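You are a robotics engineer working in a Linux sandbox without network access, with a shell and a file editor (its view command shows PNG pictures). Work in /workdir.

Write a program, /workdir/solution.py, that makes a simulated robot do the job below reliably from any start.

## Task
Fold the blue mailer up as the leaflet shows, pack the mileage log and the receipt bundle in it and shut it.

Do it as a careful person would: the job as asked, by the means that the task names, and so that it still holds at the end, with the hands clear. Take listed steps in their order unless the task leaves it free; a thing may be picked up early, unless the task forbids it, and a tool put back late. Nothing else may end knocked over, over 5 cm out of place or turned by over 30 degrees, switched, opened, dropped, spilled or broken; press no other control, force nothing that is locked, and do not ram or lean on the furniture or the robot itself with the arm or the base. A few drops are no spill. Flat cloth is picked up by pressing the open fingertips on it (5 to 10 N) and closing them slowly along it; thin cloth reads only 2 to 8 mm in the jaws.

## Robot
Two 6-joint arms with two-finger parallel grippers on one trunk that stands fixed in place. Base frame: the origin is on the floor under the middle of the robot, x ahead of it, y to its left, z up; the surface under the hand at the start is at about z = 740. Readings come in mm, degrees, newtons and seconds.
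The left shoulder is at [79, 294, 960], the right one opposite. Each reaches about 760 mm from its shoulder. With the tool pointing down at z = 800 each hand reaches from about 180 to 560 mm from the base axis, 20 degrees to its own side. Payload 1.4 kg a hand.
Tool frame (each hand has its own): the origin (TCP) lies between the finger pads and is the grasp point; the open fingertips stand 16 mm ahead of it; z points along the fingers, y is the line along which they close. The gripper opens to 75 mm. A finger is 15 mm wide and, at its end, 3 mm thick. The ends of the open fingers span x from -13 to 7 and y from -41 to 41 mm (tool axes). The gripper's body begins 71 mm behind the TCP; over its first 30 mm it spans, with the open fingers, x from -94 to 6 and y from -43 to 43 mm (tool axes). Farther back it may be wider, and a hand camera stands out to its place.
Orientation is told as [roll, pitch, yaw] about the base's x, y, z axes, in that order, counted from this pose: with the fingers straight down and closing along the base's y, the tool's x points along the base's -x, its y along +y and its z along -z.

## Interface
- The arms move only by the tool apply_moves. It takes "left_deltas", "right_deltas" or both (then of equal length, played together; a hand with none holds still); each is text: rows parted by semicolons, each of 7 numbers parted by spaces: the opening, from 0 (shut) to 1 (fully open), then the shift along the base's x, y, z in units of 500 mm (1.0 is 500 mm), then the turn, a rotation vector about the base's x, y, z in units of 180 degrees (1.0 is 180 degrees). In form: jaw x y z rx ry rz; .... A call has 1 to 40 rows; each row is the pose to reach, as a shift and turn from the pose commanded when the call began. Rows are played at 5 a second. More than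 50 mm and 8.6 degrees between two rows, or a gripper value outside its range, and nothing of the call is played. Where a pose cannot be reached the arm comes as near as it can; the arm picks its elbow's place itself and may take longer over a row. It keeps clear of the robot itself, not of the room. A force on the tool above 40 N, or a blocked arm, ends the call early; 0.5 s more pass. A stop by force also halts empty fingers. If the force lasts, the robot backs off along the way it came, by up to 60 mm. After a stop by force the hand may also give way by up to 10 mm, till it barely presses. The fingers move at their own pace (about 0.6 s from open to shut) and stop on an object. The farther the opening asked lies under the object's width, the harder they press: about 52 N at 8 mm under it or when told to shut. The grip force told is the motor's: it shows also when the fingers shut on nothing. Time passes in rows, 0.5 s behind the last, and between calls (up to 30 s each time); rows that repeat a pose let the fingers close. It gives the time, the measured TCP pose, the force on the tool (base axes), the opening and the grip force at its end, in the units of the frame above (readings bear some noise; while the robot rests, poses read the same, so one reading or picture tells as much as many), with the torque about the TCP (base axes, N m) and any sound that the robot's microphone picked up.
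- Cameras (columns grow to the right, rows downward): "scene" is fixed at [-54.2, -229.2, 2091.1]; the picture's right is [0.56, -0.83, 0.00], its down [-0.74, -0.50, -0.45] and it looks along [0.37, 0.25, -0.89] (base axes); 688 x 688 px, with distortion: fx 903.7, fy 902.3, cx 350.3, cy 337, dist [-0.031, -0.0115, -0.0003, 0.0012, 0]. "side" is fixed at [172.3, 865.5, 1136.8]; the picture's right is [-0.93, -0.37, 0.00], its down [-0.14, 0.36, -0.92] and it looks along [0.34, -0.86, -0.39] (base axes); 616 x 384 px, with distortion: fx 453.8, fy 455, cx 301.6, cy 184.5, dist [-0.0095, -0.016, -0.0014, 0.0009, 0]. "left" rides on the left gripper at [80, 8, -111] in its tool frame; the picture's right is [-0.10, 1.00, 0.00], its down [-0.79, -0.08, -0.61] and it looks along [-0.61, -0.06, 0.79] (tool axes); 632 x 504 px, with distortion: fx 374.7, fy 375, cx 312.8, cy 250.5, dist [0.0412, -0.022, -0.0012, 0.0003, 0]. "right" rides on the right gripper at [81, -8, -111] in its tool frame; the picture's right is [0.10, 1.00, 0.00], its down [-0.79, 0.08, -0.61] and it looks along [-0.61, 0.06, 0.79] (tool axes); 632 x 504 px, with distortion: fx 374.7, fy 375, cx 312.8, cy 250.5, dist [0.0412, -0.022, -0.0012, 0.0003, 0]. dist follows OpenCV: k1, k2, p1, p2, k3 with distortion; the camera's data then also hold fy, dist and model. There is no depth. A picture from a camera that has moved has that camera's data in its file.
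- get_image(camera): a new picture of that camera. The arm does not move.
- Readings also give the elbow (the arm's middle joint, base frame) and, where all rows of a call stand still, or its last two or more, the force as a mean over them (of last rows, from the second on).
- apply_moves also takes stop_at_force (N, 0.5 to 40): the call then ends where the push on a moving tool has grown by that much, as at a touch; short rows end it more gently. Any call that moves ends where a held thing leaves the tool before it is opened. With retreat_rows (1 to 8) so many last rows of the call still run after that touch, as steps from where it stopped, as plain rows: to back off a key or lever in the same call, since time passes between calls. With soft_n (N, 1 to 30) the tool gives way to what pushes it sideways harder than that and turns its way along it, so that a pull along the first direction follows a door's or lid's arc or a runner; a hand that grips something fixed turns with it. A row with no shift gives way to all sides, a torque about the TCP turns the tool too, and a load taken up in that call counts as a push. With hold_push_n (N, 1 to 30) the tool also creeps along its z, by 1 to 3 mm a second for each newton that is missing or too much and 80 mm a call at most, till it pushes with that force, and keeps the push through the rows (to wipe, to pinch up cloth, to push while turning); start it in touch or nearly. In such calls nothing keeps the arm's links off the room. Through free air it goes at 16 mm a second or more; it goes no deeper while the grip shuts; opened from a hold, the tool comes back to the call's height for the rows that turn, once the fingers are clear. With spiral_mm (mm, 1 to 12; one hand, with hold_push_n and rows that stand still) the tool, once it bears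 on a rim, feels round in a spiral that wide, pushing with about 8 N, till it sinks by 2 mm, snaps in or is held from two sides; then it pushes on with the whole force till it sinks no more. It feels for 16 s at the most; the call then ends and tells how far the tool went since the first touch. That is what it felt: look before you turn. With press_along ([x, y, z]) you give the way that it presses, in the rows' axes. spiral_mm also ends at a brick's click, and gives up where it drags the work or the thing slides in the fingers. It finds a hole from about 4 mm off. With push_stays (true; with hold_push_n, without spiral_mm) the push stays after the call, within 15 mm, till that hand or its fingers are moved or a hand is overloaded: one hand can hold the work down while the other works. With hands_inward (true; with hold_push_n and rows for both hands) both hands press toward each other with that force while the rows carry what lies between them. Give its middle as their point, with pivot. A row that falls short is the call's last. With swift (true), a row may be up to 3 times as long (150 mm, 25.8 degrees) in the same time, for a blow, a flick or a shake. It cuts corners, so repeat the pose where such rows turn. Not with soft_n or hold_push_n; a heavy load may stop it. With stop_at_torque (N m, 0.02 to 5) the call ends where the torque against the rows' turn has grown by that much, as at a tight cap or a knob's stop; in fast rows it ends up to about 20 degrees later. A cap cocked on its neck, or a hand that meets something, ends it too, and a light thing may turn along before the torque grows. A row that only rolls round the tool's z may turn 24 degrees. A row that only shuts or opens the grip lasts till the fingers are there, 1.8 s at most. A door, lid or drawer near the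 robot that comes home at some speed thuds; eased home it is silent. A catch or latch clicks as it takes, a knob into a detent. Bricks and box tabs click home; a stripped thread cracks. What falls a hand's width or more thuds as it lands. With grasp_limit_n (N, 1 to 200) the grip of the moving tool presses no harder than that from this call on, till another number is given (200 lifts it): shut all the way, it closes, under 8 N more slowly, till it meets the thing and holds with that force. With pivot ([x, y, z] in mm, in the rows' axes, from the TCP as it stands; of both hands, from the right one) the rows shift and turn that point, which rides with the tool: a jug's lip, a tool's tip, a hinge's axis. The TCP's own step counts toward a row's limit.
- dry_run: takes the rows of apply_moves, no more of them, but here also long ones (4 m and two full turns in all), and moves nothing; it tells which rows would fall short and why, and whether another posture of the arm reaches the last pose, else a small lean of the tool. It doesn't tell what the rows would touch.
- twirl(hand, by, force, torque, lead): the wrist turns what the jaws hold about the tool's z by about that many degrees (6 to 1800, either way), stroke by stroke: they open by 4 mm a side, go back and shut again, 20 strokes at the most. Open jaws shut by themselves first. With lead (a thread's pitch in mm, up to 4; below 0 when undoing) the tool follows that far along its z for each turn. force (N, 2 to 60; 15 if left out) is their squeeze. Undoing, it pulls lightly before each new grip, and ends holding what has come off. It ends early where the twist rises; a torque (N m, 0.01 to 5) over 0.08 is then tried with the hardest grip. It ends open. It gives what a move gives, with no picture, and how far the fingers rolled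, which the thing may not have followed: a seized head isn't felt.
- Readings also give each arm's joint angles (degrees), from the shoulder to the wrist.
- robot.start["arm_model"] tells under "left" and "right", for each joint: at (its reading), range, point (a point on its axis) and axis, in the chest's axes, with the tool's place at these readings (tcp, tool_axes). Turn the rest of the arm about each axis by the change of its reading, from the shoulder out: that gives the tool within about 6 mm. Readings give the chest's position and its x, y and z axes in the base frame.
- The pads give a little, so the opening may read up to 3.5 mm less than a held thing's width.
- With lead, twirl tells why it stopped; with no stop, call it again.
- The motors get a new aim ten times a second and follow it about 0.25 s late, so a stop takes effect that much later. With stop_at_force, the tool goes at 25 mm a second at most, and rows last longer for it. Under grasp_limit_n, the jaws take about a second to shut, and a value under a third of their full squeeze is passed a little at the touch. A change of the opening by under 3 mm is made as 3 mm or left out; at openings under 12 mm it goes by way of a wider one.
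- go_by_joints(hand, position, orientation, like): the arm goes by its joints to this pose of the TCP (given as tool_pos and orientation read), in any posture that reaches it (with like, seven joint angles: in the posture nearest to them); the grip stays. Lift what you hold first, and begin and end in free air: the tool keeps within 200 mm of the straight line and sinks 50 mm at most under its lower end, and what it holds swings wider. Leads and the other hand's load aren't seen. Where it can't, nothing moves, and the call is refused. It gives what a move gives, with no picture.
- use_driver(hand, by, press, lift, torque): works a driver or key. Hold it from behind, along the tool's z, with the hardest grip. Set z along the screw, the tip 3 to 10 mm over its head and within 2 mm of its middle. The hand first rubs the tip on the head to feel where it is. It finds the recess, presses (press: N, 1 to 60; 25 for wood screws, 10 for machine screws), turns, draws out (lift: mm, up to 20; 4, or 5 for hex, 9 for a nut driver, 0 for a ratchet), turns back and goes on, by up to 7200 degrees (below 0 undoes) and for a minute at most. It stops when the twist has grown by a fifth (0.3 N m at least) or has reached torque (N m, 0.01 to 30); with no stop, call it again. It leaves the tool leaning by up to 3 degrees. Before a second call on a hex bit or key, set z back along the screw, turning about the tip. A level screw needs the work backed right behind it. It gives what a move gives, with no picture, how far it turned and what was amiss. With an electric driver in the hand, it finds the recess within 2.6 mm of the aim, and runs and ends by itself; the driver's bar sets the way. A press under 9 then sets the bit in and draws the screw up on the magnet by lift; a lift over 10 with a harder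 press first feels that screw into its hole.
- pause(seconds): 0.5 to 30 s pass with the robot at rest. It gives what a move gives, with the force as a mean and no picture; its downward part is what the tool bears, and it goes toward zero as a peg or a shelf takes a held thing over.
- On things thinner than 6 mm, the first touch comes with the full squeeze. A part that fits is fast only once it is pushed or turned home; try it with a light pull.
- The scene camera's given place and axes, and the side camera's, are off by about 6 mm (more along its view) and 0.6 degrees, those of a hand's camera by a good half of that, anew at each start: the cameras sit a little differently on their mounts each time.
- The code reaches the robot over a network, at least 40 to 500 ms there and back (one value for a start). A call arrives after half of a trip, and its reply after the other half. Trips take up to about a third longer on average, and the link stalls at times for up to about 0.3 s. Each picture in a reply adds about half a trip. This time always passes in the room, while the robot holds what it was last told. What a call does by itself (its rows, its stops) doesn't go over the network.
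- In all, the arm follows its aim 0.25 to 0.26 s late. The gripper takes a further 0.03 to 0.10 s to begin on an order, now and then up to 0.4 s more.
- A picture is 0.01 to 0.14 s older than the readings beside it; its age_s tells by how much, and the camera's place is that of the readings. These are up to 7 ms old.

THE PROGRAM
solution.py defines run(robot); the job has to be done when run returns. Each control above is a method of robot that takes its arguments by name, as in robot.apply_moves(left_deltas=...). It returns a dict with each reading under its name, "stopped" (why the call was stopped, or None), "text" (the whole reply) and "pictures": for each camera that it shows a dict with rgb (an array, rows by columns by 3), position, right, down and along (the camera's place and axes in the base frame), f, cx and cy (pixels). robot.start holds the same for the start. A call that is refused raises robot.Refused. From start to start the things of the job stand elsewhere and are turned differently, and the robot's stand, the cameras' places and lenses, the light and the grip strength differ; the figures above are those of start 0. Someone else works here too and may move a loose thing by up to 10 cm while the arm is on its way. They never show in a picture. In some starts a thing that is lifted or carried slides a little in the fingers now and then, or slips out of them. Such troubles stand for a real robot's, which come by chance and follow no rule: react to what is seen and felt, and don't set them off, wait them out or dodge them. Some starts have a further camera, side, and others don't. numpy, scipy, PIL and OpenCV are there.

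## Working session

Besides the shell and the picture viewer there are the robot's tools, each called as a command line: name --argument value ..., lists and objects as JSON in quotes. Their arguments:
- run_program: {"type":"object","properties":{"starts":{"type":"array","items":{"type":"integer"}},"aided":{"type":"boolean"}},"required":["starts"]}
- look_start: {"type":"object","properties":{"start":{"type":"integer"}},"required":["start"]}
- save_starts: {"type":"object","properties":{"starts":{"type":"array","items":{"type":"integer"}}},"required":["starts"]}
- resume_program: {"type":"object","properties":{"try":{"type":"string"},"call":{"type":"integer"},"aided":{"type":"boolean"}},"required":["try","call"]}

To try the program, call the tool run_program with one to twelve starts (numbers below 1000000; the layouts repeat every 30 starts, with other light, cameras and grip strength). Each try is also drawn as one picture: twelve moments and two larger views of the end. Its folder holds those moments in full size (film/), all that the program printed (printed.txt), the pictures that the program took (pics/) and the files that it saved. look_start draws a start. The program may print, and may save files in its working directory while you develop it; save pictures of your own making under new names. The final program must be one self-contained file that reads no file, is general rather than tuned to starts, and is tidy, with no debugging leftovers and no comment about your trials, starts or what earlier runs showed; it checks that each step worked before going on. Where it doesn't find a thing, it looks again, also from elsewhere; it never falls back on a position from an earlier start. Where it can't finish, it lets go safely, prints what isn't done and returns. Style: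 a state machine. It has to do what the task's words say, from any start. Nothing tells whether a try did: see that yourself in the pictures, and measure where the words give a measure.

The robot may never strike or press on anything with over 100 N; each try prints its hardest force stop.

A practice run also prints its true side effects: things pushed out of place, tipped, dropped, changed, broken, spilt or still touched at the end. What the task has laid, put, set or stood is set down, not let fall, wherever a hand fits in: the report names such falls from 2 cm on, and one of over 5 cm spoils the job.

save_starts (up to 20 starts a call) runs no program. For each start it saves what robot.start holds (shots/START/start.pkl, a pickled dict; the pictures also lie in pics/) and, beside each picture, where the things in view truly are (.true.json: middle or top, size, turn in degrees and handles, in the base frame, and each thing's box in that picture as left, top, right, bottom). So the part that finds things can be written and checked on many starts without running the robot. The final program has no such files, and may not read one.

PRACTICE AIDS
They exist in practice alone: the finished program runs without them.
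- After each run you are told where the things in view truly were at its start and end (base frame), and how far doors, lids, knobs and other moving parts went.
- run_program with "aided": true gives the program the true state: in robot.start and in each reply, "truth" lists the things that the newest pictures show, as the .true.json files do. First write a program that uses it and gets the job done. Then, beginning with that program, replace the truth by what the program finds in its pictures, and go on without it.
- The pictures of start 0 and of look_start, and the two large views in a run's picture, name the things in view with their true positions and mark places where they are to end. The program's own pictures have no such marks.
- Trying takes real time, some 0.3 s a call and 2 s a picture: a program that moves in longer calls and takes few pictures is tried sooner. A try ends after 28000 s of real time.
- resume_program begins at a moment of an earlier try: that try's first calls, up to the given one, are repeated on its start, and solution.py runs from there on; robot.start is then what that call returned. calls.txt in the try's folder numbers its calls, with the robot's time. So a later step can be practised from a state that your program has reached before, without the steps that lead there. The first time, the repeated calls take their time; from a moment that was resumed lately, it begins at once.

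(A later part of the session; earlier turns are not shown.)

```bash
cd /workdir; cat src/e_steps.py
```

```text
# ---------------------------------------------------------------- the job

SLOT_Y = 76.3
SETTING_TIME = 5  # seconds for which a crease is held, so that it keeps its fold
DEEP = -26.0  # how far onto the base the fingertips reach from the front wall's edge


# How a hand leans at an ear at three fold angles, and where it pushes: how far up the wall and how far out.
EAR_PUSHES = {
    ('left', 'back'): ({-36: (52, 125, 230), 60: (56, 139, 205), 155: (64, 143, 195)}, (28, 33)),
    ('left', 'front'): ({0: (47, 103, 120), 60: (43, 107, 124), 155: (49, 85, 83)}, (-26, 31)),
    ('right', 'back'): ({-36: (67, -86, 1), 60: (46, -105, -53), 155: (44, -129, -85)}, (27, 32)),
    ('right', 'front'): ({0: (33, -70, -84), 60: (42, -87, -94), 155: (40, -89, -84)}, (-27, 32))}
HANDOVER = frame(rot(EZ * 55) @ rot(EY * 5), [345, 115, 950])
ALOFT = frame(rot(EZ * 86) @ rot(EY * -5) @ rot(EX * 62), [395, 25, 1155])


TUCK_Y = -12.0
ABOVE = np.array([-14.0, 0, 66])
# How the hands are turned in the lid's frame, and for each flap the point of its crease about which they work.
FROM_SIDE = {'left': aim([0, 0, 0], [-sin(38), -cos(38), 0], x=EX)[:3, :3],
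             'right': aim([0, 0, 0], [-sin(22), cos(22), 0], x=-EX)[:3, :3]}
FROM_TOP = aim([0, 0, 0], [-cos(35), sin(35), 0], x=-EY)[:3, :3]
SHUT_SLANT = 15
SHUTTING = rot(EY * SHUT_SLANT) @ aim([0, 0, 0], [-cos(25), -sin(25), 0], x=EY)[:3, :3]
LID_FOLDS = {'tuck flap': (FROM_TOP, np.array([TUCK_X, TUCK_Y, CARD / 2]), 40),
             **{hand + ' lid wing': (FROM_SIDE[hand], np.array([145, s * WING_Y, CARD / 2]), 33) for hand, s in SIDE.items()}}


def front_wall_pose(angle):
    """Where the front wall is held while the base is turned up against it by this angle."""
    s = angle / 135
    return frame(rot(EZ * (44 + 22 * s)) @ rot(EY * (30 - 8 * s)) @ rot(EX * (33 + 16 * s)), [425, 40, 975])


def folded(name, angle):
    return unfolded({name: angle})[name]


class Job(Rig):
    def find_mailer(self):
        self.move(step=40, turn=8, **{hand: [self.parked(hand)._replace(width=FULL_WIDTH)] for hand in HANDS})
        picture = self.picture('scene')
        pose, fit = find_blank(picture, self.belief.camera(picture), (100, 600), (-300, 500), np.arange(-60, 61, 3))
        self.belief.lay_mailer(10, 3, pose)
        self.belief.see_mailer(picture, 8)
        behind = grid((-40, 560), (0, 280))
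        self.room = np.c_[self.card()[:, 0].max() + 10 + 0.65 * behind[:, 1], behind + [0, TABLE]]

    def calibrate(self):
        base = self.belief.mailer()
        over = flat(np.clip(base[0, 3], 300, 360), base[1, 3], heading(base[:3, 0]) / 2)
        for hand, s in SIDE.items():
            for place, z, x in (((10, s * 20, 170), (0, -s * 0.15, -1), (-0.3, s, 0)),
                                ((30, s * 70, 110), (0.1, -s * 0.1, -1), (-1, s * 0.3, 0)),
                                ((-10, s * 30, 90), (0, -s * 0.5, -1), (0, s, 0))):
                self.go_any(hand, [Way(over @ aim(np.add(place, [0, s * 60 * k, 0]), np.add(z, [0.4 * k, -s * k, 0]), x=x))
                                   for k in (0, 0.2, 0.4, 0.6, 0.8)])
                picture = self.picture(hand)
                self.belief.see_fingertips(picture)
                self.belief.see_mailer(picture, 45)
            self.park(hand)

    def tip_on_mailer(self, hand, point=TIP):
        return put(inv(self.belief.mailer()) @ self.tool(hand), point)

    def take_by_slot(self):
        """Puts the left fingertips into a tab's slot and spreads them."""
        leans = [lean(tilt, 0, 180) for tilt in (10, 13, 16, 19, 22)]
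        R = next((R for R in leans if hand_gap(self.at([0, SLOT_Y, -5], R).pose, 0, TRUNK) > 25), leans[-1])
        self.go('left', self.at([0, SLOT_Y, 28], R, 0))
        self.belief.lay_mailer(2, 1)
        self.look('left')

        def tap(y):
            way = self.at([-1, y, CARD + 1.3], R, 0)
            self.move(step=6, hold=1, left=[raised(way, 7), way, pressing(way, -5 * EZ)])
            return self.tip_on_mailer('left')

        level = tap(68)[2]
        for y in (0, 2, -2, 4, -4, 1, -1, 3):
            if tap(77.3 + y)[2] < level - 1.6:
                break
        else:
            raise Trouble('the fingertips do not find the slot')
        self.move(hold=3, left=[self.goal['left']._replace(width=12)])
        self.carry_with('left')

    def lift_blank(self):
        """Draws the blank out from under the trunk with its far end raised, clear of the leaflet."""
        start, near = self.belief.mailer(), self.card()[:, 0].min()
        out = max(0, 188 - near)
        tilt = 9 + out / 9

        def tipped(angle, ahead, height):
            return frame(p=[ahead, 0, height]) @ about([near, 0, TABLE], -angle * EY) @ start

        self.carry(tipped(0, 0, 6), tipped(tilt / 2, out / 4, 16), tipped(tilt, out, 20), step=8)
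        self.carry(tipped(tilt, out, 60), tipped(5, 205 - near, 150), HANDOVER, step=15, turn=4)

    def pinch_base(self):
        self.belief.loosen(Belief.PLACE, [2, 2, 2, 2, 2, 1])
        self.look('left')
        R = aim([0, 0, 0], EX, x=-EY)[:3, :3]
        self.go('right', self.at([-125, 0, 1.5], R, 50))
        self.move(right=[self.at([-50, 0, 1.5], R, 24), self.at([DEEP, 0, 1.5], R, 24)], step=8, hold=1)
        self.move(right=[self.goal['right']._replace(width=0)], hold=4)
        self.carry_with('right')

    def leave_slot(self):
        """The fingertips are wedged in the slot: rocking pries them out."""
        way = self.goal['left']
        for angle in (16, 24, 32, 40):
            self.move(step=6, hold=1, left=[raised(way._replace(pose=way.pose @ about(TIP, EX * angle)), angle / 2.4)])
            if self.width('left') > 5:
                return self.move(left=[drawn_back(self.goal['left'], 30)])
        raise Trouble('the fingertips stay in the slot')

    def pinch_strip(self, hand):
        s = SIDE[hand]
        R = aim([0, 0, 0], -s * EY, x=-EX)[:3, :3]
        self.go(hand, self.at([-15, s * 230, CARD / 2], R, 50))
        self.move(step=10, hold=1, **{hand: [self.at([-15, s * 185, CARD / 2], R, 50),
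                                             self.at([-15, s * 135, CARD / 2], R, 26)]})
        self.grip(hand, 0)

    def grip(self, hand, width):
        self.move(hold=3, **{hand: [self.goal[hand]._replace(width=width)]})

    def pinch_front_wall(self):
        self.carry_with('left')
        self.grip('right', 16)
        R = aim([0, 0, 0], [cos(30), sin(30), 0], x=-EY)[:3, :3]
        self.move(step=8, hold=1, right=[self.at([-WALL_X - 16, -48, CARD / 2], R)])
        self.grip('right', 0)
        self.carry_with('right', 'front wall')

    def turn_front_wall(self, angles, strip):
        self.move(step=12, turn=5, right=[Way(front_wall_pose(a) @ inv(self.held)) for a in angles],
                  left=[Way(front_wall_pose(a) @ inv(folded('front wall', a)) @ strip) for a in angles])
        self.belief.expect('front wall', angles[-1], 4)

    def held_at(self, place, front=90):
        """The way of the hand that carries the mailer, with the base at a place."""
        return Way(place @ unfolded({'front wall': front})[self.belief.root] @ inv(self.held))

    def press_down(self):
        """The hand that has put the mailer on the table keeps it there."""
        way = self.goal[self.holder]
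        if self.holder == 'left':
            self.grip('left', 16)
            self.grip('left', 0)
        self.move(hold=1, **{self.holder: [pressing(way, -8 * EZ)]})
        self.belief.expect('front wall', 89, 1.5)
        self.belief.lay_mailer(4, 2)
        self.holder = None

    def ear_way(self, hand, wall, angle, gap=0):
        leans, (up, out) = EAR_PUSHES[hand, wall]
        spot = [up + math.copysign(WALL_X, up), SIDE[hand] * (EAR_Y + out)]
        return self.against(f'{hand} {wall} ear', angle, spot, lean(*blend(leans, angle)), gap)

    def fold_ear(self, hand, wall, most):
        name = f'{hand} {wall} ear'
        self.go(hand, drawn_back(self.ear_way(hand, wall, self.belief.angle(name), 10), 35))
        self.look(hand)
        start = self.belief.angle(name)
        self.move(step=8, **{hand: [self.ear_way(hand, wall, start, 10)]
                             + [self.ear_way(hand, wall, a) for a in np.linspace(start, most, 11)]})
        self.wait(SETTING_TIME)
        self.move(step=8, **{hand: [self.ear_way(hand, wall, 120), raised(self.ear_way(hand, wall, 85), 5),
                                    raised(self.ear_way(hand, wall, 85), 50)]})
        self.belief.expect(name, 92, 5)

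    def strip_way(self, hand, place, outer=0, y=133, width=0):
        s = SIDE[hand]
        grip = aim([-16, s * y, CARD / 2], [sin(20), -s * cos(20), 0], x=-EX)
        return Way(place @ folded(hand + ' outer wall', outer) @ grip, width)

    def raise_strip(self, hand, up, place):
        """The other hand lifts the mailer to offer the strip, which is pinched and stood up as it is put back."""
        other = OTHER[hand]
        self.move(hold=1, **{other: [self.goal[other]._replace(loads=())]})
        self.carry_with(other, 'front wall' if hand == 'left' else 'base')
        start = self.belief.mailer()
        self.move(hold=1, **{other: [self.held_at(frame(p=15 * EZ) @ start, 80), self.held_at(frame(p=70 * EZ) @ start, 58),
                                     self.held_at(up, 45)]})
        if hand == 'left':
            self.belief.expect('front wall', 47, 8)
        self.belief.loosen(Belief.PLACE, [4, 4, 4, 2, 2, 2])
        self.look('scene')
        self.go(hand, self.strip_way(hand, self.belief.mailer(), y=225, width=50))
        self.look(hand)
        here = self.belief.mailer()
        self.move(step=10, hold=1, **{hand: [self.strip_way(hand, here, y=190, width=50), self.strip_way(hand, here, width=24)]})
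        self.grip(hand, 0)
        stages = [(between(here, place, 0.3), 55, 25), (frame(p=30 * EZ) @ place, 70, 55), (place, 78, 75), (place, 90, 88)]
        self.move(step=10, **{other: [self.held_at(pose, front) for pose, front, _ in stages],
                              hand: [self.strip_way(hand, pose, outer) for pose, _, outer in stages]})
        self.grip(hand, 30)
        self.move(step=15, **{hand: [drawn_back(self.goal[hand], 80)]})
        self.press_down()
        self.belief.expect(hand + ' outer wall', 40, 6)

    def right_back_wall(self):
        """Pushes the lid's left wing forward, so that the back wall stays nearly upright."""
        def way(angle, gap=0):
            return self.against('left lid wing', 0, [155, 98], lean(45, 95, 185), gap, {'back wall': angle})

        start = self.belief.angle('back wall')
        self.go('left', drawn_back(way(start, 12), 45))
        self.move(step=10, hold=1, left=[way(start, 12)] + [way(a) for a in np.linspace(start, 100, 4)])
        self.move(step=15, left=[drawn_back(self.goal['left'], 60)])
        self.belief.expect('back wall', 89, 3)

    def roll_way(self, hand, outer, curl, width=None):
        """One fingertip curls the inner wall over while the other keeps the outer wall up."""
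        s, top = SIDE[hand], min(92, max(curl / 2, curl - 12))
        poses = unfolded({hand + ' outer wall': outer, hand + ' wall top': top, hand + ' inner wall': curl - top})
        inner, wall = poses[hand + ' inner wall'], poses[hand + ' outer wall']
        upper = put(inner, [-16, s * (INNER_Y + 34), 0])
        lower = put(wall, [-16, s * (OUTER_Y + np.interp(curl, [110, 180], [42, 22])), 0])
        across = lower - upper
        slope = min(45, max(0, math.degrees(math.atan2(-across[2], s * across[1]))))
        width = norm(across) if width is None else width
        way = self.at(upper, lean(slope, s * 90, 180) @ rot(EY * -27), width, pad(-s, width))
        push = np.interp(curl, [0, 25, 90, 150], [1.2, 3.5, 3.5, 2]) * (inner[:3, 2] * [0, curl < 90, 1])
        return pressing(way, self.belief.mailer()[:3, :3] @ push)

    def astride(self, hand, height, width, tilt=27):
        """The fingers astride a side wall."""
        return self.at([-16 - 0.6 * (27 - tilt) + 0.3 * max(0, 25 - height), SIDE[hand] * EAR_Y, height], lean(tilt, 180, 180), width)

    def roll_strip(self, hand):
        s, turned = SIDE[hand], self.belief.mailer()[:3, :3]
        start = self.roll_way(hand, self.belief.angle(hand + ' outer wall'), 0, 30)
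        self.go(hand, shifted(start, turned @ [0, s * 35, 25]))
        self.move(step=8, turn=4, hold=1, **{hand: [shifted(start, turned @ [0, s * 20, -10]), start,
                                                    self.roll_way(hand, 65, 10, 30), self.roll_way(hand, 88, 25, 45)]
                                             + [self.roll_way(hand, 90, curl) for curl in (50, 75, 90, 105, 115)]})
        self.wait(SETTING_TIME)

    def close_strip(self, hand):
        self.move(step=8, turn=4, **{hand: [self.roll_way(hand, 90, curl) for curl in (135, 150)] + [self.astride(hand, 34, 24)]})

    def seat_tab(self, hand):
        """The jaws stroke down the wall, closer each time, till the tab drops into its slot."""
        clicks = self.clicks
        for width in (10.6, 10, 9.4, 10.3, 9.7, 9):
            self.move(**{hand: [self.goal[hand]._replace(width=15, loads=()), self.astride(hand, 36, 15)]})
            self.move(hold=2, **{hand: [self.astride(hand, 36, width)]})
            self.move(step=3, hold=1, **{hand: [thrusting(self.astride(hand, height, width), 8) for height in (33, 14)]})
            if self.clicks > clicks:
                break

    def press_wall_top(self, hand):
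        s = SIDE[hand]
        self.grip(hand, 16)
        top = self.at([-24, s * 78, 58], lean(17, 180, 180 + s * 28), 0)
        self.move(**{hand: [self.astride(hand, 45, 26), self.astride(hand, 74, 26), raised(top, 16)]}, hold=2)
        self.move(step=6, hold=2, **{hand: [top, thrusting(top, 16)]})
        self.move(**{hand: [top, raised(top, 16)]})
        for name in (' outer wall', ' wall top', ' inner wall', ' front ear', ' back ear'):
            self.belief.expect(hand + name, 90, 1)

    def hold_side(self, hand):
        self.move(hold=1, **{hand: [self.astride(hand, 76, 34, 19)]})
        self.move(hold=1, **{hand: [self.astride(hand, 25, 34, 19)]})
        self.grip(hand, 0)
        self.carry_with(hand, 'base')

    def round_back_crease(self, place, angle, gap=0):
        """One fingertip folds the back wall while the other comes to lie under the base, till the jaws squeeze both."""
        along, inward = fold_axes('back wall', angle)
        slope = np.interp(angle, [0, 110], [47, 12])
        upper = [WALL_X, 20, CARD / 2] + 44 * along - (CARD / 2 + gap) * inward
        width = (upper[2] + np.interp(angle, [0, 90, 125, 138], [25, 14, 10, 0])) / cos(slope)
        push = place[:3, :3] @ inward * np.interp(angle, [0, 15, 130, 145], [0, 6, 6, 3]) * (gap == 0)
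        pose = place @ aim(upper, [-cos(slope), 0, sin(slope)], x=-EY, at=pad(1, width))
        return (Way(pose, width, [(push, pad(1, width))]),
                self.goal['right']._replace(loads=[(-push, put(self.held, upper))]))

    def turn_back_wall(self, place, angles, gap=0):
        """Returns the place to aim at next, which makes up for how far the arms gave way."""
        left, right = zip(*[self.round_back_crease(place, angle, gap) for angle in angles])
        self.move(left=left, right=right, step=12, turn=6, hold=1)
        lag = put(self.belief.mailer() @ inv(place) @ left[-1].pose, TIP) - put(self.tool('left'), TIP)
        return frame(p=0.7 * lag) @ place

    def wait(self, seconds):
        self.reading = self.listen(self.robot.pause(seconds=seconds))

    def fold_back_wall(self):
        self.park('left')
        self.carry(ALOFT, step=15, turn=4)
        self.belief.loosen(Belief.PLACE, [3, 3, 3, 2, 2, 2])
        self.look('scene')
        self.go('left', drawn_back(self.round_back_crease(self.belief.mailer(), 0, 14)[0], 45))
        self.look('left')
        place = start = self.belief.mailer()
        self.turn_back_wall(place, (0,), 14)
        for angles in ((0, 15, 30), (45, 60), (75, 90), (105, 115), (130,), (138,), (148,)):
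            place = self.turn_back_wall(place, angles)
        for _ in range(2):
            lever = WALL_X - self.tip_on_mailer('left', pad(1, self.width('left')))[0]
            self.grip('left', 2 + lever * 0.5)
        self.wait(SETTING_TIME)
        self.turn_back_wall(place, (140, 125), 1)
        self.turn_back_wall(start, (110, 95, 85), 8)
        self.belief.expect('back wall', 90, 5)
        for hand in HANDS:
            self.belief.expect(hand + ' back ear', -28, 8)
        self.move(left=[drawn_back(self.goal['left'], 70)])

    def fold_front_wall(self):
        self.park('left')
        self.carry(front_wall_pose(0), step=15, turn=4)
        self.belief.loosen(Belief.PLACE, [3, 3, 3, 2, 2, 2])
        self.look('scene')
        self.pinch_strip('left')
        self.pinch_front_wall()
        strip = inv(self.belief.mailer()) @ self.goal['left'].pose
        self.turn_front_wall((10, 30, 50, 70, 90, 105, 118), strip)
        self.wait(SETTING_TIME)
        self.turn_front_wall((100, 80, 62), strip)
        self.belief.expect('back wall', 78, 6)
        self.grip('left', 30)
        self.move(step=15, left=[drawn_back(self.goal['left'], 90)])
        self.park('left')

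    def set_down(self):
        place = flat(360, 165, 0)
        self.move(step=15, turn=4, right=[self.held_at(frame(p=height * EZ) @ place, front)
                                          for height, front in ((130, 62), (55, 62), (10, 78), (0, 90))])
        self.press_down()
        self.look('scene')


    # ------------------------------------------------------------ packing

    def over_item(self, item, grip, width, height=0):
        return Way(frame(p=height * EZ) @ item @ grip, width)

    def in_mailer(self, level, end, off=(0, 0, 0)):
        """Where an item is let go: leaning to the front, so that the fingers stay clear of the lid."""
        return self.belief.mailer() @ frame(rot(EY * -12) @ rot(EZ * 90 * end), np.add([8, 0, CARD + level + 9], off))

    def plan_grip(self, item, level):
        """A grip (the tool in the item's frame) with which the right hand reaches both the item and the mailer."""
        for cant, tilt, camera in itertools.product((0, 5, -5, 10, -10), (15, 5, 25, -5, 35), (0, 180)):
            grip = frame(rot(EX * cant) @ lean(tilt, camera, camera), [0, 0, 3 + abs(cant) / 3]) @ frame(p=-TIP)
            end = 1 if camera else -1
            poses = [frame(p=h * EZ) @ item for h in (0, 70)] + [self.in_mailer(level, end), self.in_mailer(0, end, ABOVE)]
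            if all(self.reaches('right', Way(pose @ grip, 70), 8) for pose in poses):
                return grip, end
        raise Trouble('the right hand cannot reach the item')

    def pack(self, item, breadth, level):
        grip, end = self.plan_grip(item, level)
        self.go('right', self.over_item(item, grip, FULL_WIDTH, 60))
        self.move(step=8, hold=1, right=[self.over_item(item, grip, FULL_WIDTH)])
        self.grip('right', breadth - 4)
        above = Way(self.in_mailer(0, end, ABOVE) @ grip)
        self.move(step=12, right=[self.over_item(item, grip, None, 70)])
        self.move(step=25, hold=1, right=[Way(self.in_mailer(0, end, ABOVE - 200 * EY) @ grip), above])
        self.move(step=6, hold=1, right=[Way(self.in_mailer(level, end) @ grip)])
        self.grip('right', breadth + 5)
        self.move(step=8, right=[above])

    # ------------------------------------------------------------ the lid

    def lid(self):
        return self.belief.mailer() @ unfolded(self.belief.angles())['lid']

    def pinch_lid(self):
        """The left fingers reach across the wing onto the lid."""
        R = FROM_SIDE['left']
        grip = frame(R, [138, 50, CARD / 2] - R @ TIP)
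        self.go('left', drawn_back(Way(self.lid() @ grip, 36), 95))
        self.look('left')
        self.move(step=10, hold=1, left=[Way(self.lid() @ grip)])
        self.grip('left', 0)
        self.carry_with('left', 'lid')
        self.move(left=[pressing(self.goal['left'], -3 * EZ)])

    def round_crease(self, name, angle, behind):
        """One fingertip on a flap of the lid at a fold angle, the other so far behind the lid."""
        R, spot, lever = LID_FOLDS[name]
        along, inward = fold_axes(name, angle)
        tip = spot + lever * along - CARD / 2 * inward
        width = max(tip[2] + behind, 6)
        return Way(self.lid() @ frame(R, tip - R @ pad(np.sign(R[2, 1]), width)), width)

    def fingertip(self, hand, name):
        """The pushing finger's tip from a flap's crease: along the flat flap and off it."""
        R, spot, _ = LID_FOLDS[name]
        tip = put(inv(self.lid()) @ self.tool(hand), pad(np.sign(R[2, 1]), self.width(hand))) - spot
        return np.array([tip @ PANELS[name].out, tip[2]])

    def push_flap(self, hand, name, angle, behind, force):
        """The force lags the aim: ahead of the flap it would make the fingertip slide toward the crease."""
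        way = self.round_crease(name, angle, behind)
        finger = pad(np.sign(LID_FOLDS[name][0][2, 1]), way.width)
        push = self.lid()[:3, :3] @ (force * fold_axes(name, angle - 15)[1] * [1, 1, behind > 0])
        bracing = self.goal[self.holder]
        reaction = (push * [-1, -1, 0], put(inv(bracing.pose) @ way.pose, finger))
        self.move(step=12, hold=1, **{hand: [way._replace(loads=[(push, finger)])],
                                      self.holder: [bracing._replace(loads=[bracing.loads[0], reaction])]})

    def fold_flap(self, hand, name):
        """Pushes a flap round, step by step as it follows, squeezes it toward the lid and lets it spring back."""
        self.go(hand, drawn_back(self.round_crease(name, -25, 0), 50))
        self.look(hand)
        self.push_flap(hand, name, -25, 0, 0)
        angle, lever, extra = 0, LID_FOLDS[name][2], 0
        for _ in range(16):
            target = min(angle + 22, 132)
            force = crease_moment(name, 90) / np.clip(lever, 26, 45) + extra
            self.push_flap(hand, name, target, 14, force)
            angle, lever = heading(self.fingertip(hand, name)), norm(self.fingertip(hand, name))
            extra = np.clip(extra + (target - angle) / 22, -1.5, 2)
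            if angle > 120:
                break
        else:
            raise Trouble(f'the {name} does not fold')
        self.push_flap(hand, name, 138, 6, force)
        self.push_flap(hand, name, 150, 0, force)
        self.grip(hand, CARD - 0.47 * self.fingertip(hand, name)[0])
        self.wait(SETTING_TIME)
        self.push_flap(hand, name, 130, 5, force / 2)
        self.push_flap(hand, name, 85, 10, 0)
        self.move(step=10, **{hand: [drawn_back(self.goal[hand], 50)]})
        self.belief.expect(name, 91, 5)

    def let_go(self, hand, width, back):
        self.move(hold=1, **{hand: [self.goal[hand]._replace(loads=())]})
        self.grip(hand, width)
        if self.holder == hand:
            self.carry_with(None)
            self.belief.lay_mailer(3, 2)
        self.move(step=12, **{hand: [drawn_back(self.goal[hand], back)]})

    def hold_front(self):
        R = lean(15, -90, -90)
        self.go('right', self.at([-56, -62, 85], R, 36))
        self.look('right')
        self.move(step=10, hold=1, right=[self.at([-55, -52, 50], R), self.at([-53, -45, 24], R), self.at([-WALL_X, -42, 11], R, 20)])
        self.grip('right', 0)
        self.carry_with('right', 'base')
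        self.move(hold=1, right=[pressing(self.goal['right'], -8 * EZ)])

    def astride_tuck(self, lid, tuck=120, behind=0):
        """With the lid this far shut: one fingertip on the tuck flap, the other on the lid."""
        along, inward = fold_axes('tuck flap', tuck)
        tip = [TUCK_X, 20, CARD / 2] + 30 * along - CARD / 2 * inward
        width = tip[2] / cos(SHUT_SLANT) + behind
        pose = self.belief.mailer() @ unfolded({'back wall': 90, 'lid': lid})['lid'] @ frame(SHUTTING, tip - SHUTTING @ pad(-1, width))
        return Way(pose, width)

    def on_lid(self, lid, tilt, width, force, along=66):
        """The rear fingertip on the lid."""
        R = rot(EY * (lid - tilt - SHUT_SLANT)) @ SHUTTING
        pose = unfolded({'back wall': 90, 'lid': lid})['lid'] @ frame(R, [LID_X + along, 20, 0] - R @ pad(1, width))
        return pressing(Way(self.belief.mailer() @ pose, width), -force * EZ)

    def shut_lid(self):
        self.go('left', raised(self.astride_tuck(0, 90, 14), 35))
        self.look('left')
        self.move(step=8, hold=1, left=[self.astride_tuck(0, 90, 14), pressing(self.astride_tuck(0, 105, 8), -3 * EZ),
                                       pressing(self.astride_tuck(0), -4.5 * EZ)])
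        for lids in ((10, 20), (30, 40), (50, 57), (66,)):
            self.move(step=6, turn=4, hold=1, left=[pressing(self.astride_tuck(lid), -4.5 * EZ) for lid in lids])
        self.move(step=6, turn=4, hold=1, left=[self.on_lid(67, 30, 34, 4), self.on_lid(69, 8, 50, 4)])
        self.move(step=5, turn=4, hold=2, left=[self.on_lid(80, 3, 50, 6), self.on_lid(90, 0, 50, 10)])
```

```bash
cd /workdir; cat src/a_geom.py src/b_mailer.py
```

```text
import functools
import itertools
import math
import re
from collections import namedtuple

import cv2
import numpy as np
from numpy.linalg import inv, norm
from scipy.spatial import ConvexHull
from scipy.spatial.distance import cdist

TABLE = 740.0
HANDS = ('left', 'right')
OTHER = {'left': 'right', 'right': 'left'}
SIDE = {'left': 1, 'right': -1}
EX, EY, EZ = np.eye(3)


class Trouble(Exception):
    """A step did not work out."""


# ---------------------------------------------------------------- geometry (mm, degrees)

def sin(a):
    return math.sin(math.radians(a))


def cos(a):
    return math.cos(math.radians(a))


def unit(v):
    v = np.asarray(v, float)
    return v / norm(v, axis=-1, keepdims=True)


def rot(vector):
    return cv2.Rodrigues(np.radians(np.asarray(vector, float)))[0]


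def rotvec(R):
    return np.degrees(cv2.Rodrigues(np.ascontiguousarray(R[:3, :3]))[0].ravel())


def frame(R=None, p=None):
    M = np.eye(4)
    if R is not None:
        M[:3, :3] = R
    if p is not None:
        M[:3, 3] = p
    return M


def about(point, vector):
    R = rot(vector)
    return frame(R, point - R @ point)


def put(M, points):
    return np.asarray(points, float) @ M[:3, :3].T + M[:3, 3]


def between(A, B, s):
    return frame(rot(s * rotvec(B[:3, :3] @ A[:3, :3].T)) @ A[:3, :3], A[:3, 3] + s * (B[:3, 3] - A[:3, 3]))


def blend(table, key):
    """Interpolates between the rows of a table."""
    return np.array([np.interp(key, list(table), column) for column in zip(*table.values())])


def apart(A, B):
    return norm(A[:3, 3] - B[:3, 3]), norm(rotvec(A[:3, :3] @ B[:3, :3].T))


def heading(v):
    return math.degrees(math.atan2(v[1], v[0]))


def flat(x, y, yaw, z=TABLE):
    return frame(rot(EZ * yaw), [x, y, z])


def squared_up(R):
    u, _, vt = np.linalg.svd(R)
    return u @ vt


DOWN = np.diag([-1.0, 1.0, -1.0])


def from_rpy(rpy):
    return rot(EZ * rpy[2]) @ rot(EY * rpy[1]) @ rot(EX * rpy[0]) @ DOWN


def to_rpy(pose):
    R = pose[:3, :3] @ DOWN
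    return [heading(R[2, [2, 1]]), -math.degrees(math.asin(R[2, 0])), heading(R[:, 0])]


# ---------------------------------------------------------------- arm

JOINTS = [0, 1, 3, 4, 5, 6]
SERVO_STIFFNESS = np.array([80, 80, 80, 10, 10, 10.0])  # N m per radian
TIP = np.array([1.0, 0.0, 16.0])


class Arm:
    """Kinematics of one arm as its motors read it."""

    def __init__(self, model, chest):
        self.at = np.array(model['at'], float)[JOINTS]
        self.limits = np.array(model['range'], float)[JOINTS]
        self.points = np.array(model['point'], float)[JOINTS] + chest
        self.axes = unit(np.array(model['axis'], float)[JOINTS])
        self.tool = frame(squared_up(np.array(model['tool_axes'], float).T), np.array(model['tcp']) + chest)

    def chain(self, q):
        """Tool pose, and a point on and the direction of each joint's axis."""
        M, points, axes = np.eye(4), [], []
        for point, axis, turn in zip(self.points, self.axes, q - self.at):
            points.append(put(M, point))
            axes.append(M[:3, :3] @ axis)
            M = M @ about(point, axis * turn)
        return M @ self.tool, np.array(points), np.array(axes)

    def forward(self, q):
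        return self.chain(q)[0]

    def solve(self, pose, near):
        """Joint angles for a pose, and what is left of the error."""
        best = self.descend(pose, near)
        for swing in (-60, 60):
            if best[1] > 0.5:
                best = min(best, self.descend(pose, np.array([near[0], 10, 120, swing, 45, 0])), key=lambda found: found[1])
        return best

    def descend(self, pose, q):
        for _ in range(40):
            M, points, axes = self.chain(q)
            error = np.r_[pose[:3, 3] - M[:3, 3], 200 * np.radians(rotvec(pose[:3, :3] @ M[:3, :3].T))]
            if np.abs(error).max() < 0.03:
                break
            J = np.vstack([np.cross(axes, M[:3, 3] - points).T, 200 * axes.T])
            step = np.degrees(np.linalg.solve(J.T @ J + 25 * np.eye(6), J.T @ error))
            q = np.clip(q + step * min(1, 25 / np.abs(step).max()), *self.limits.T)
        return q, norm(error)

    def spare(self, q):
        """Degrees left to the nearest joint limit."""
        return np.minimum(q - self.limits[:, 0], self.limits[:, 1] - q).min()

    def give(self, q, force, at):
        """How far the soft joints give way while the tool's point `at` pushes with a force."""
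        M, points, axes = self.chain(q)
        return np.degrees(np.cross(axes, put(M, at) - points) @ force / 1000 / SERVO_STIFFNESS)


# ---------------------------------------------------------------- mailer
# Its frame: origin under the middle of the base, x toward the lid, y to the left, z up.

CARD = 3.0
WALL_X, WALL_H = 46.5, 55.0
EAR_Y, OUTER_Y, TOP_Y, INNER_Y, STRIP_END = 79.9, 83.3, 138.3, 145.2, 198.0
LID_X, TUCK_X, WING_Y = 101.5, 191.0, 72.0

# hinge: a point of the crease; out: the way the panel runs from it; cuts: its cut edges, counterclockwise.
Panel = namedtuple('Panel', 'parent hinge out outline cuts')


def both_sides(half):
    return [(x, -y) for x, y in half[::-1] if y] + half


def build_panels():
    panels = {}

    def add(name, parent, hinge, out, cuts, sx=1, sy=1):
        cuts = [np.array(cut, float)[::sx * sy] * [sx, sy] for cut in cuts[::sx * sy]]
        panels[name] = Panel(parent, np.array([hinge[0] * sx, hinge[1] * sy, CARD / 2]),
                             np.array([out[0] * sx, out[1] * sy, 0.0]), np.vstack(cuts), cuts)

    def corners(*points):
        return [[p] for p in points]

    add('base', None, (0, 0), (1, 0),
        corners((WALL_X, -OUTER_Y), (WALL_X, OUTER_Y), (-WALL_X, OUTER_Y), (-WALL_X, -OUTER_Y)))
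    rim = both_sides([(90.7, 0), (91.5, 4.2), (93.8, 7.8), (97.3, 10.1), (101.5, 11), (101.5, EAR_Y)])
    add('front wall', 'base', (WALL_X, 0), (1, 0), [[(WALL_X, -EAR_Y)], rim, [(WALL_X, EAR_Y)]], sx=-1)
    add('back wall', 'base', (WALL_X, 0), (1, 0),
        corners((WALL_X, -EAR_Y), (LID_X, -EAR_Y), (LID_X, EAR_Y), (WALL_X, EAR_Y)))
    add('lid', 'back wall', (LID_X, 0), (1, 0),
        corners((LID_X, -WING_Y), (TUCK_X, -WING_Y), (TUCK_X, WING_Y), (LID_X, WING_Y)))
    add('tuck flap', 'lid', (TUCK_X, 0), (1, 0),
        [both_sides([(241, 43), (238.7, 53), (233.5, 60.5), (226, 65.4), (217, 67), (TUCK_X, 67)])])
    ear = [(99.3, EAR_Y), (98.6, 97), (84, 122), (54, 122), (50, 118), (50, EAR_Y)]
    wing = [(185.3, WING_Y), (170, 117.5), (143, 117.5), (135, 112.5), (128, 107.5), (121, 101.8), (115.5, 96.3),
            (111, 90.5), (107.8, 85.5), (105.6, 79), (104.8, WING_Y)]
    for hand, s in SIDE.items():
        add(hand + ' front ear', 'front wall', (0, EAR_Y), (0, 1), [ear], sx=-1, sy=s)
        add(hand + ' back ear', 'back wall', (0, EAR_Y), (0, 1), [ear], sy=s)
        add(hand + ' lid wing', 'lid', (0, WING_Y), (0, 1), [wing], sy=s)
        add(hand + ' outer wall', 'base', (0, OUTER_Y), (0, 1),
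            [[(48, OUTER_Y), (48, TOP_Y)], [(-48, TOP_Y), (-48, OUTER_Y)]], sy=s)
        add(hand + ' wall top', hand + ' outer wall', (0, TOP_Y), (0, 1),
            [[(44, TOP_Y), (44, INNER_Y)], [(-44, INNER_Y), (-44, TOP_Y)]], sy=s)
        add(hand + ' inner wall', hand + ' wall top', (0, INNER_Y), (0, 1),
            [[(44, INNER_Y), (41, STRIP_END), (11, STRIP_END)], [(-11, STRIP_END), (-41, STRIP_END), (-44, INNER_Y)]],
            sy=s)
    return panels


PANELS = build_panels()
NAMES = list(PANELS)
CREASES = NAMES[1:]


def lineage(name):
    return [] if name == 'base' else lineage(PANELS[name].parent) + [name]


def unfolded(angles):
    """Each panel's pose in the mailer's frame, given the fold angles by name."""
    poses = {'base': np.eye(4)}
    for name in CREASES:
        panel = PANELS[name]
        poses[name] = poses[panel.parent] @ about(panel.hinge, np.cross(panel.out, EZ) * angles.get(name, 0))
    return poses


def edge_samples(spacing=4.0):
    """Points along all cut edges of the flat blank: panel number, place, outward direction."""
    which, places, outward = [], [], []
    slots = [np.array([(-11, s * 76.3 - 2.5), (-11, s * 76.3 + 2.5), (11, s * 76.3 + 2.5), (11, s * 76.3 - 2.5),
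                       (-11, s * 76.3 - 2.5)]) for s in (1, -1)]
    for k, name in enumerate(NAMES):
        for cut in slots if name == 'base' else PANELS[name].cuts:
            for a, b in zip(cut, cut[1:]):
                n = max(1, int(norm(b - a) / spacing))
                for i in range(n):
                    which.append(k)
                    places.append([*(a + (b - a) * (i + 0.5) / n), CARD / 2])
                    outward.append(np.cross([*unit(b - a), 0], EZ))
    return np.array(which), np.array(places), np.array(outward)


def panel_map():
    """The flat blank at two pixels a millimetre, each pixel holding its panel's number (255 outside)."""
    image = np.full((1000, 1000), 255, np.uint8)
    for k, name in enumerate(NAMES):
        cv2.fillPoly(image, [np.round((PANELS[name].outline + 250) * 2).astype(np.int32)], k)
    return image


EDGE_PANEL, EDGE_PLACE, EDGE_OUT = edge_samples()
PANEL_MAP = panel_map()
CARRIED = np.array([[crease in lineage(name) for crease in CREASES] for name in NAMES], int)


def panel_at(points):
    index = np.clip(np.round((points[..., :2] + 250) * 2), 0, 999).astype(int)
    return PANEL_MAP[index[..., 1], index[..., 0]]


def first_hit(poses, eye, targets):
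    """For rays from the eye: the share of the way to each target at which they meet a panel, and which."""
    share, which = np.full(len(targets), np.inf), np.full(len(targets), -1)
    for k, name in enumerate(NAMES):
        back = inv(poses[name])
        start, way = put(back, eye), (targets - eye) @ back[:3, :3].T
        s = (CARD / 2 - start[2]) / np.where(np.abs(way[:, 2]) < 1e-6, 1e-6, way[:, 2])
        hit = (s > 0) & (s < share) & (panel_at(start + way * s[:, None]) == k)
        share[hit], which[hit] = s[hit], k
    return share, which



def face_samples(step=10):
    places = np.mgrid[-100:241:step, -195:196:step].reshape(2, -1).T.astype(float)
    places = places[panel_at(places) != 255]
    return np.r_[panel_at(places), EDGE_PANEL[::2]], np.vstack([np.c_[places, [CARD / 2] * len(places)], EDGE_PLACE[::2]])


FACE_PANEL, FACE_PLACE = face_samples()


def card_points(angles):
    """Points all over the card, in the mailer's frame."""
    poses = np.array(list(unfolded(angles).values()))[FACE_PANEL]
    return np.einsum('nij,nj->ni', poses[:, :3, :3], FACE_PLACE) + poses[:, :3, 3]


def fold_axes(name, angle):
    """At a fold angle: the way the panel runs from its crease and the way it folds, in its parent's frame."""
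    out = PANELS[name].out
    return out * cos(angle) + EZ * sin(angle), EZ * cos(angle) - out * sin(angle)


def crease_moment(name, angle):
    """N mm that it takes to fold a crease this far."""
    length = {'wall': 160 if 'outer' not in name and 'inner' not in name else 92, 'lid': 144, 'flap': 134, 'ear': 49,
              'wing': 80, 'top': 88}[name.split()[-1]]
    return 1.3 * length * max(0, min(1, angle / 15))
```

```bash
cd /workdir; cat src/d_rig.py; cat dev/dv.py
```

```text
# ---------------------------------------------------------------- the robot

FULL_WIDTH = 75.0
# pose: where the tool truly is to be; width: the opening in mm; loads: pairs of a force that it exerts and where.
Way = namedtuple('Way', 'pose width loads', defaults=(None, ()))
# What the motors are told.
Order = namedtuple('Order', 'pose width joints')


def rows_between(a, b, step, turn):
    count = max(1, math.ceil(max(np.max(np.divide(apart(a[hand].pose, b[hand].pose), [step, turn])) for hand in a) - 1e-6))
    return [{hand: Order(between(a[hand].pose, b[hand].pose, s), *(u + s * (v - u) for u, v in zip(a[hand][1:], b[hand][1:])))
             for hand in a} for s in np.arange(1, count + 1) / count]


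def row_text(start, order):
    shift, turn = order.pose[:3, 3] - start.pose[:3, 3], rotvec(order.pose[:3, :3] @ start.pose[:3, :3].T)
    return ' '.join(f'{v:.6f}' for v in (np.clip(order.width / FULL_WIDTH, 0, 1), *shift / 500, *turn / 180))


def aim(place, z, x=None, y=None, at=TIP):
    """Tool pose with its point `at` on a place, pointing along z, its x or y as near as can be to the one given."""
    z = unit(z)
    y = unit(np.cross(z, x if y is None else np.cross(y, z)))
    R = np.array([np.cross(y, z), y, z]).T
    return frame(R, np.asarray(place, float) - R @ at)


def lean(tilt, toward, camera):
    """A hand with the fingers down and its camera toward one heading, then tilted toward another."""
    upright = aim([0, 0, 0], -EZ, x=[cos(camera), sin(camera), 0])[:3, :3]
    return rot(tilt * np.array([-sin(toward), cos(toward), 0])) @ upright


def pad(finger, width):
    """The end of one finger's pad in the tool's frame."""
    return TIP + [0, finger * width / 2, 0]


def shifted(way, by):
    return way._replace(pose=frame(p=by) @ way.pose, loads=())


def raised(way, height):
    return shifted(way, height * EZ)


def drawn_back(way, length):
    return shifted(way, -length * way.pose[:3, 2])


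def pressing(way, force):
    return way._replace(loads=[(np.asarray(force, float), TIP)])


def thrusting(way, force):
    return pressing(way, force * way.pose[:3, 2])


def grid(*ranges, step=20):
    axes = [np.linspace(a, b, 1 + math.ceil((b - a) / step)) for a, b in ranges]
    return np.stack(np.meshgrid(*axes), -1).reshape(-1, len(ranges))


TRUNK = np.vstack([grid((160, 160), (-440, 440), (790, 850)), grid((60, 160), (-440, 440), (850, 850))])


@functools.cache
def hand_planes(width):
    return [np.unique(ConvexHull(hull).equations.round(4), axis=0) for hull in hand_hulls(width)]


@functools.cache
def hand_points(width):
    return np.vstack([a + (b - a) * s for hull in hand_hulls(width) for a in hull for b in hull
                      for s in (0, 0.25, 0.5)]).round()[::2]


@functools.cache
def finger_points(width):
    return np.vstack([np.linspace(a, b, 50) for hull in hand_hulls(width)[:2] for a, b in itertools.combinations(hull, 2)])


def hand_gap(pose, width, points):
    """How far a hand stays from a cloud of points."""
    local = put(inv(pose), points)
    local = local[np.abs(local - [0, 0, -90]).max(1) < 190]
    return min((local @ planes[:, :3].T + planes[:, 3]).max(1).min(initial=90) for planes in hand_planes(round(width)))


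class Rig:
    """Moves the hands to true poses and keeps the belief up to date."""

    def __init__(self, robot):
        self.robot, self.reading = robot, robot.start
        chest = np.array(robot.start['chest position'], float).round()
        self.arms = {hand: Arm(robot.start['arm_model'][hand], chest) for hand in HANDS}
        self.belief = Belief(self.arms)
        self.holder, self.held, self.room, self.clicks = None, None, np.zeros((0, 3)), 0
        self.told = {hand: Order(self.read_pose(hand), FULL_WIDTH, self.joints(hand)) for hand in HANDS}
        self.goal = {hand: Way(self.tool(hand), FULL_WIDTH) for hand in HANDS}
        self.astray = set(HANDS)  # hands whose commanded pose is only roughly known

    def listen(self, reply):
        self.clicks += sum(line.count('click') for line in reply['text'].splitlines() if line.startswith('heard'))
        return reply

    def read_pose(self, hand):
        return frame(from_rpy(self.reading[hand + '_orientation']), self.reading[hand + '_tool_pos'])

    def joints(self, hand):
        return self.arms[hand].solve(self.read_pose(hand), np.array(self.reading[hand + '_joint angles'])[JOINTS])[0]

    def width(self, hand):
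        return self.reading[hand + '_width']

    def tool(self, hand):
        return self.belief.tool(hand, self.joints(hand))

    def order_for(self, hand, way, last):
        """What to command so that the soft arm comes to lie as the way asks."""
        q, error = self.belief.joints_for(hand, way.pose, last.joints)
        if error > 2 or self.arms[hand].spare(q) < 1:
            raise Trouble(f'the {hand} hand cannot reach {way.pose[:3, 3].round()}')
        q = q + sum(self.arms[hand].give(q, force, at) for force, at in way.loads)
        return Order(self.arms[hand].forward(q), last.width if way.width is None else way.width, q)

    def move(self, step=12, turn=5, hold=0, **paths):
        """Takes one hand or both through lists of ways, by at most `step` mm and `turn` degrees a row."""
        orders = [{hand: self.told[hand] for hand in paths}]
        for i in range(max(map(len, paths.values()))):
            orders.append({hand: self.order_for(hand, ways[min(i, len(ways) - 1)], orders[-1][hand])
                           for hand, ways in paths.items()})
        for hand, ways in paths.items():
            self.goal[hand] = ways[-1]._replace(width=orders[-1][hand].width)
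        rows = [row for a, b in zip(orders, orders[1:]) for row in rows_between(a, b, step, turn)] + orders[-1:] * hold
        hitches = 0
        while rows:
            played, why = self.play(rows[:40])
            rows = rows[played:]
            if why:
                hitches += 1
                if hitches > 3 or not self.harmless(why, paths):
                    self.goal.update({hand: Way(self.tool(hand), self.told[hand].width) for hand in paths})
                    raise Trouble(f'a move was cut short: {why}')
                for hand in set(HANDS) - set(paths):
                    if self.goal[hand].loads:
                        self.move(**{hand: [self.goal[hand]]})
                rows = rows_between({hand: self.told[hand] for hand in paths}, rows[0], 12, 5) + rows[1:]

    def harmless(self, why, moving):
        """Whether to go on after a stop: card slid out of fingers that only push it, or the resting hand felt a jolt."""
        hand = re.search(r'\((\w+) hand\)', why)
        return hand and (hand[1] != self.holder if 'left the tool' in why else hand[1] not in moving)

    def play(self, rows):
        """One call. Returns how many rows are done and why it stopped, if it did."""
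        rest = {hand: self.measured(hand) for hand in HANDS}
        self.reading = self.listen(self.robot.apply_moves(**{
            hand + '_deltas': ';'.join(row_text(self.told[hand], row[hand]) for row in rows) for hand in rows[0]}))
        self.told.update(rows[-1])
        if self.holder:
            self.belief.put_root(self.tool(self.holder) @ self.held)
        why, done = self.reading['stopped'], len(rows)
        if why:
            # A stop sets the aim of both hands to where they are.
            row = re.search(r'row (\d+)', why)
            done = min(done, int(row[1]) if row else 1) - 1
            self.told.update({hand: self.measured(hand)._replace(width=rows[done][hand].width) if hand in rows[0]
                              else rest[hand] for hand in HANDS})
            self.astray = set(HANDS)
        elif 'out of reach' in self.reading['text']:
            self.astray |= set(rows[0])
            why = 'out of reach'
        return done, why

    def measured(self, hand):
        return Order(self.read_pose(hand), self.told[hand].width, self.joints(hand))

    def reaches(self, hand, way, spare=3):
        q, error = self.belief.joints_for(hand, way.pose, self.told[hand].joints)
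        return error < 0.5 and self.arms[hand].spare(q) > spare and hand_gap(self.arms[hand].forward(q), way.width or 0, TRUNK) > 25

    def arm_points(self, hand, q):
        """Points along the forearm and the wrist."""
        joints = self.arms[hand].chain(q + self.belief.x[Belief.OFFSETS[hand]])[1]
        return np.vstack([np.linspace(joints[2], joints[3], 7), joints[4:]])

    def route_gap(self, hand, route, width, things):
        """The least room that hand and arm have on the way, leaving out where it begins and ends."""
        other = OTHER[hand]
        beside = put(self.tool(other), hand_points(round(self.told[other].width)))
        other_arm, gaps = self.arm_points(other, self.told[other].joints), []
        for q in route:
            pose, arm = self.belief.tool(hand, q), self.arm_points(hand, q)
            gaps.append(min(hand_gap(pose, width, things), hand_gap(self.arms[hand].forward(q), width, TRUNK) - 16,
                            hand_gap(pose, width, beside) - 14, hand_gap(pose, width, other_arm) - 55,
                            put(pose, hand_points(round(width)))[:, 2].min() - TABLE,
                            cdist(arm, things).min() - 45, cdist(arm, beside).min() - 55, cdist(arm, other_arm).min() - 100))
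        return np.min(np.array(gaps) - np.minimum(0, np.minimum(gaps[0], gaps[-1]) - 16))

    def card(self):
        return put(self.belief.mailer(), card_points(self.belief.angles()))

    def route(self, hand, way):
        """Ways through the air that take an empty hand there, round whatever is in between."""
        here = self.goal[hand]._replace(loads=())
        way = way._replace(width=here.width if way.width is None else way.width, loads=())
        things = np.vstack([self.card(), self.room])
        outward = [0, SIDE[hand], 0.6]
        detours = [lambda w: w, lambda w: drawn_back(w, 70), lambda w: raised(w, 90),
                   lambda w: shifted(drawn_back(w, 40), np.multiply(outward, 100)), lambda w: raised(drawn_back(w, 70), 130)]
        pairs = sorted(itertools.product(range(len(detours)), repeat=2), key=sum)
        best = (-np.inf, None)
        for stops in ([[detours[a](here), detours[b](way)] for a, b in pairs]
                      + [[detours[a](here), self.parked(hand), detours[b](way)] for a, b in pairs]):
            route = [self.told[hand].joints]
            try:
                for stop in stops + [way]:
                    q = self.order_for(hand, stop, Order(None, 0, route[-1])).joints
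                    route += list(np.linspace(route[-1], q, 1 + math.ceil(np.abs(q - route[-1]).max() / 5 - 0.01))[1:])
            except Trouble:
                continue
            gap = self.route_gap(hand, route, max(here.width, way.width), things)
            if gap > best[0]:
                best = (gap, route)
            if gap > 14:
                break
        return [Way(self.belief.tool(hand, q), way.width) for q in best[1][1:]] + [way] if best[0] > 0 else []

    def go(self, hand, way):
        route = self.route(hand, way)
        if not route:
            raise Trouble(f'the {hand} hand finds no clear way to {way.pose[:3, 3].round()}')
        self.move(step=40, turn=8, **{hand: route})

    def go_any(self, hand, ways):
        """Goes to the first of the ways that can be reached."""
        for way in ways:
            if self.reaches(hand, way) and self.route(hand, way):
                return self.go(hand, way)
        raise Trouble(f'the {hand} hand finds no clear way to {ways[0].pose[:3, 3].round()}')

    def parked(self, hand):
        return Way(frame(lean(0, 0, 180 + SIDE[hand] * 30), [270, SIDE[hand] * 430, 950]))

    def park(self, *hands):
        for hand in hands:
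            self.go(hand, self.parked(hand))
            if hand in self.astray:
                pose, _, q = self.told[hand]
                self.reading = self.robot.go_by_joints(hand=hand, position=pose[:3, 3].tolist(), orientation=to_rpy(pose),
                                                       like=np.insert(q, 2, 0).tolist())
                self.astray.discard(hand)

    def at(self, place, R, width=None, point=TIP):
        """A way given in the mailer's frame."""
        return Way(self.belief.mailer() @ frame(R, np.asarray(place, float) - R @ point), width)

    def against(self, name, angle, spot, R, gap=0, angles=None):
        """The way in which shut fingers, turned as R in the mailer's frame, push a panel to an angle from outside.
        The spot is a point of the panel as it lies flat."""
        panel = unfolded({**self.belief.angles(), **(angles or {}), name: angle})[name]
        pose = frame(R, put(panel, [*spot, 0]) - R @ TIP)
        points = put(inv(panel) @ pose, finger_points(0))
        points = points[(panel_at(points) == NAMES.index(name)) & (points[:, 2] < 30)]
        first = points[points[:, 2].argmax()]
        pose = self.belief.mailer() @ frame(p=-panel[:3, 2] * (first[2] + gap)) @ pose
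        lever = (first - PANELS[name].hinge) @ PANELS[name].out
        force = self.belief.mailer()[:3, :3] @ panel[:3, 2] * crease_moment(name, angle) / lever
        return Way(pose, 0, [] if gap else [(force, TIP)])

    def carry(self, *poses, **pace):
        """Takes the held mailer through poses."""
        self.move(**pace, **{self.holder: [Way(pose @ inv(self.held)) for pose in poses]})

    def look(self, camera, reach=25):
        seen = self.belief.see_mailer(self.picture(camera), reach)
        self.carry_with(self.holder)
        return seen

    def carry_with(self, hand, panel=None):
        self.belief.hang_from(panel or self.belief.root)
        self.holder, self.held = hand, inv(self.tool(hand)) @ self.belief.root_pose() if hand else None

    def picture(self, camera):
        picture = Picture(camera, self.listen(self.robot.get_image(camera=camera))['pictures'][camera])
        if camera in HANDS:
            picture.mount = inv(self.read_pose(camera)) @ picture.pose
            picture.joints, picture.width = self.joints(camera), self.width(camera)
        back = inv(self.belief.camera(picture))
        for hand in HANDS:
            hulls = hand_hulls(self.width(hand))[:3 if hand == camera else None]
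            picture.hide([put(back @ self.tool(hand), hull) for hull in hulls], 15 if camera in HANDS else 7)
        return picture

from core import *
import pickle,os,time,glob
np.set_printoptions(precision=1,suppress=True,linewidth=200)
FAKE=False
def short(n): return ''.join(w[0] for w in n.split())
class Spy:
    """logs truth and odd texts"""
    def __init__(s,robot): s.calls=0; s.robot=robot; s.Refused=robot.Refused; s.start=robot.start; s.truth={}; s.fresh=[]; s.take(robot.start,True)
    def take(s,r,quiet=False):
        if r.get('truth'):
            s.fresh=[t['name'].replace('blue mailer ','') for t in r['truth']]; s.truth.update(zip(s.fresh,r['truth']))
        if 'left_tool_pos' in r:
            s.r=r; extra=[l[:150] for l in r['text'].split('\n') if l and not l.startswith(('t:','left_','right_','chest','left joints','right joints'))]
            if extra and not quiet: print('   >>',r['t'],extra)
        elif 'heard' in str(r.get('text')): print('   >> (pic)',[l for l in r['text'].split('\n') if 'heard' in l])
        return r
    def __getattr__(s,n):
        f=getattr(s.robot,n)
        def call(**k):
            s.calls+=1; return s.take(f(**k))
        return call
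    def angles(s):
        m=s.truth.get('blue mailer')
        if not m: return ''
        return f"box {m['centre']} {m['yaw']+90:.0f} tilt {m['tilt']} "+' '.join(f"{short(n)}={s.truth[n]['now']:.0f}" for n in CREASES if n in s.fresh and abs(s.truth[n]['now'])>.9)
class Dev(Job):
    def __init__(s,robot):
        s.n=0; s.spy=Spy(robot); super().__init__(s.spy)
    def dump(s,data,cam,tag,**more):
        s.n+=1
        pickle.dump(dict(data,cam=cam,tag=tag,read={k:v for k,v in s.reading.items() if k not in('pictures','truth','text')},truth=dict(s.spy.truth),fresh=s.spy.fresh,x=s.belief.x.copy(),cov=s.belief.cov.copy(),anchor=s.belief.anchor.copy(),root=s.belief.root,**more),open(f'snap_{s.n:03d}_{cam}.pkl','wb'))
    def picture(s,camera,tag=''):
        pic=super().picture(camera)
        s.dump(dict(rgb=pic.rgb,position=pic.pose[:3,3],right=pic.pose[:3,0],down=pic.pose[:3,1],along=pic.pose[:3,2],f=pic.focal[0],fy=pic.focal[1],cx=pic.centre[0],cy=pic.centre[1],dist=pic.dist),camera,tag,hidden=np.packbits(pic.hidden),joints=pic.joints,mount=pic.mount,width=pic.width,own=True); return pic
    def look(s,camera,*a,**k):
        d,m=super().look(camera,*a,**k); B=s.belief.mailer()
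        print(f"  look {s.n} {camera} {m.sum():.0f}/{d.sum():.0f} at {put(B,[0,0,1.5])} {heading(B[:3,0]):.0f} tilt {np.degrees(np.arccos(min(1,B[2,2]))):.0f}",' '.join(f'{short(n)}={a:.0f}' for n,a in s.belief.angles().items() if abs(a)>2),'| TRUE',s.spy.angles()); return d,m
    def snap(s,tag,*cams):
        for c in cams or('side',): s.dump(s.spy.get_image(camera=c)['pictures'][c],c,tag)
        print(f"[{tag}] t={s.reading['t']:.0f}",s.spy.angles())
    def peek(s,cam='side'): s.listen(s.spy.get_image(camera=cam))
    def say(s,tag,*hands,at=TIP):
        o=''; B=s.belief.mailer()
        for h in hands: o+=f" | {h[0].upper()} tip {put(inv(B)@s.tool(h),at)} F {B[:3,:3].T@np.array(s.reading.get(h+'_mean force',s.reading[h+'_ft_force']))} w {s.width(h)}"
        print(f' {tag}',s.spy.angles(),o)
    def trust(s):
        for n in CREASES:
            if n in s.spy.truth: s.belief.expect(n,s.spy.truth[n]['now'],1)
    def save(s,tag):
        d={k:v for k,v in s.__dict__.items() if k not in('robot','spy') and not callable(v)}; d['reading']={k:v for k,v in s.reading.items() if k!='pictures'}
        pickle.dump((d,s.spy.calls,s.spy.truth),open(f'state_{tag}.pkl','wb')); print('CP',tag,'call',s.spy.calls,'t',s.reading['t'])
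    @classmethod
    def load(cls,robot,run,tag):
        s=cls.__new__(cls); s.robot=s.spy=Spy(robot)
        d,s.spy.calls,s.spy.truth=pickle.load(open(glob.glob(f'/workdir/runs/{run}*/state_{tag}.pkl')[0],'rb')); s.__dict__.update(d); s.__dict__.setdefault('clicks',0)
        if 'told_joints' in d: s.told={h:Order(d['told'][h],d['told_width'][h],d['told_joints'][h]) for h in HANDS}; del s.told_joints, s.told_width; s.astray=set()
        return s
```

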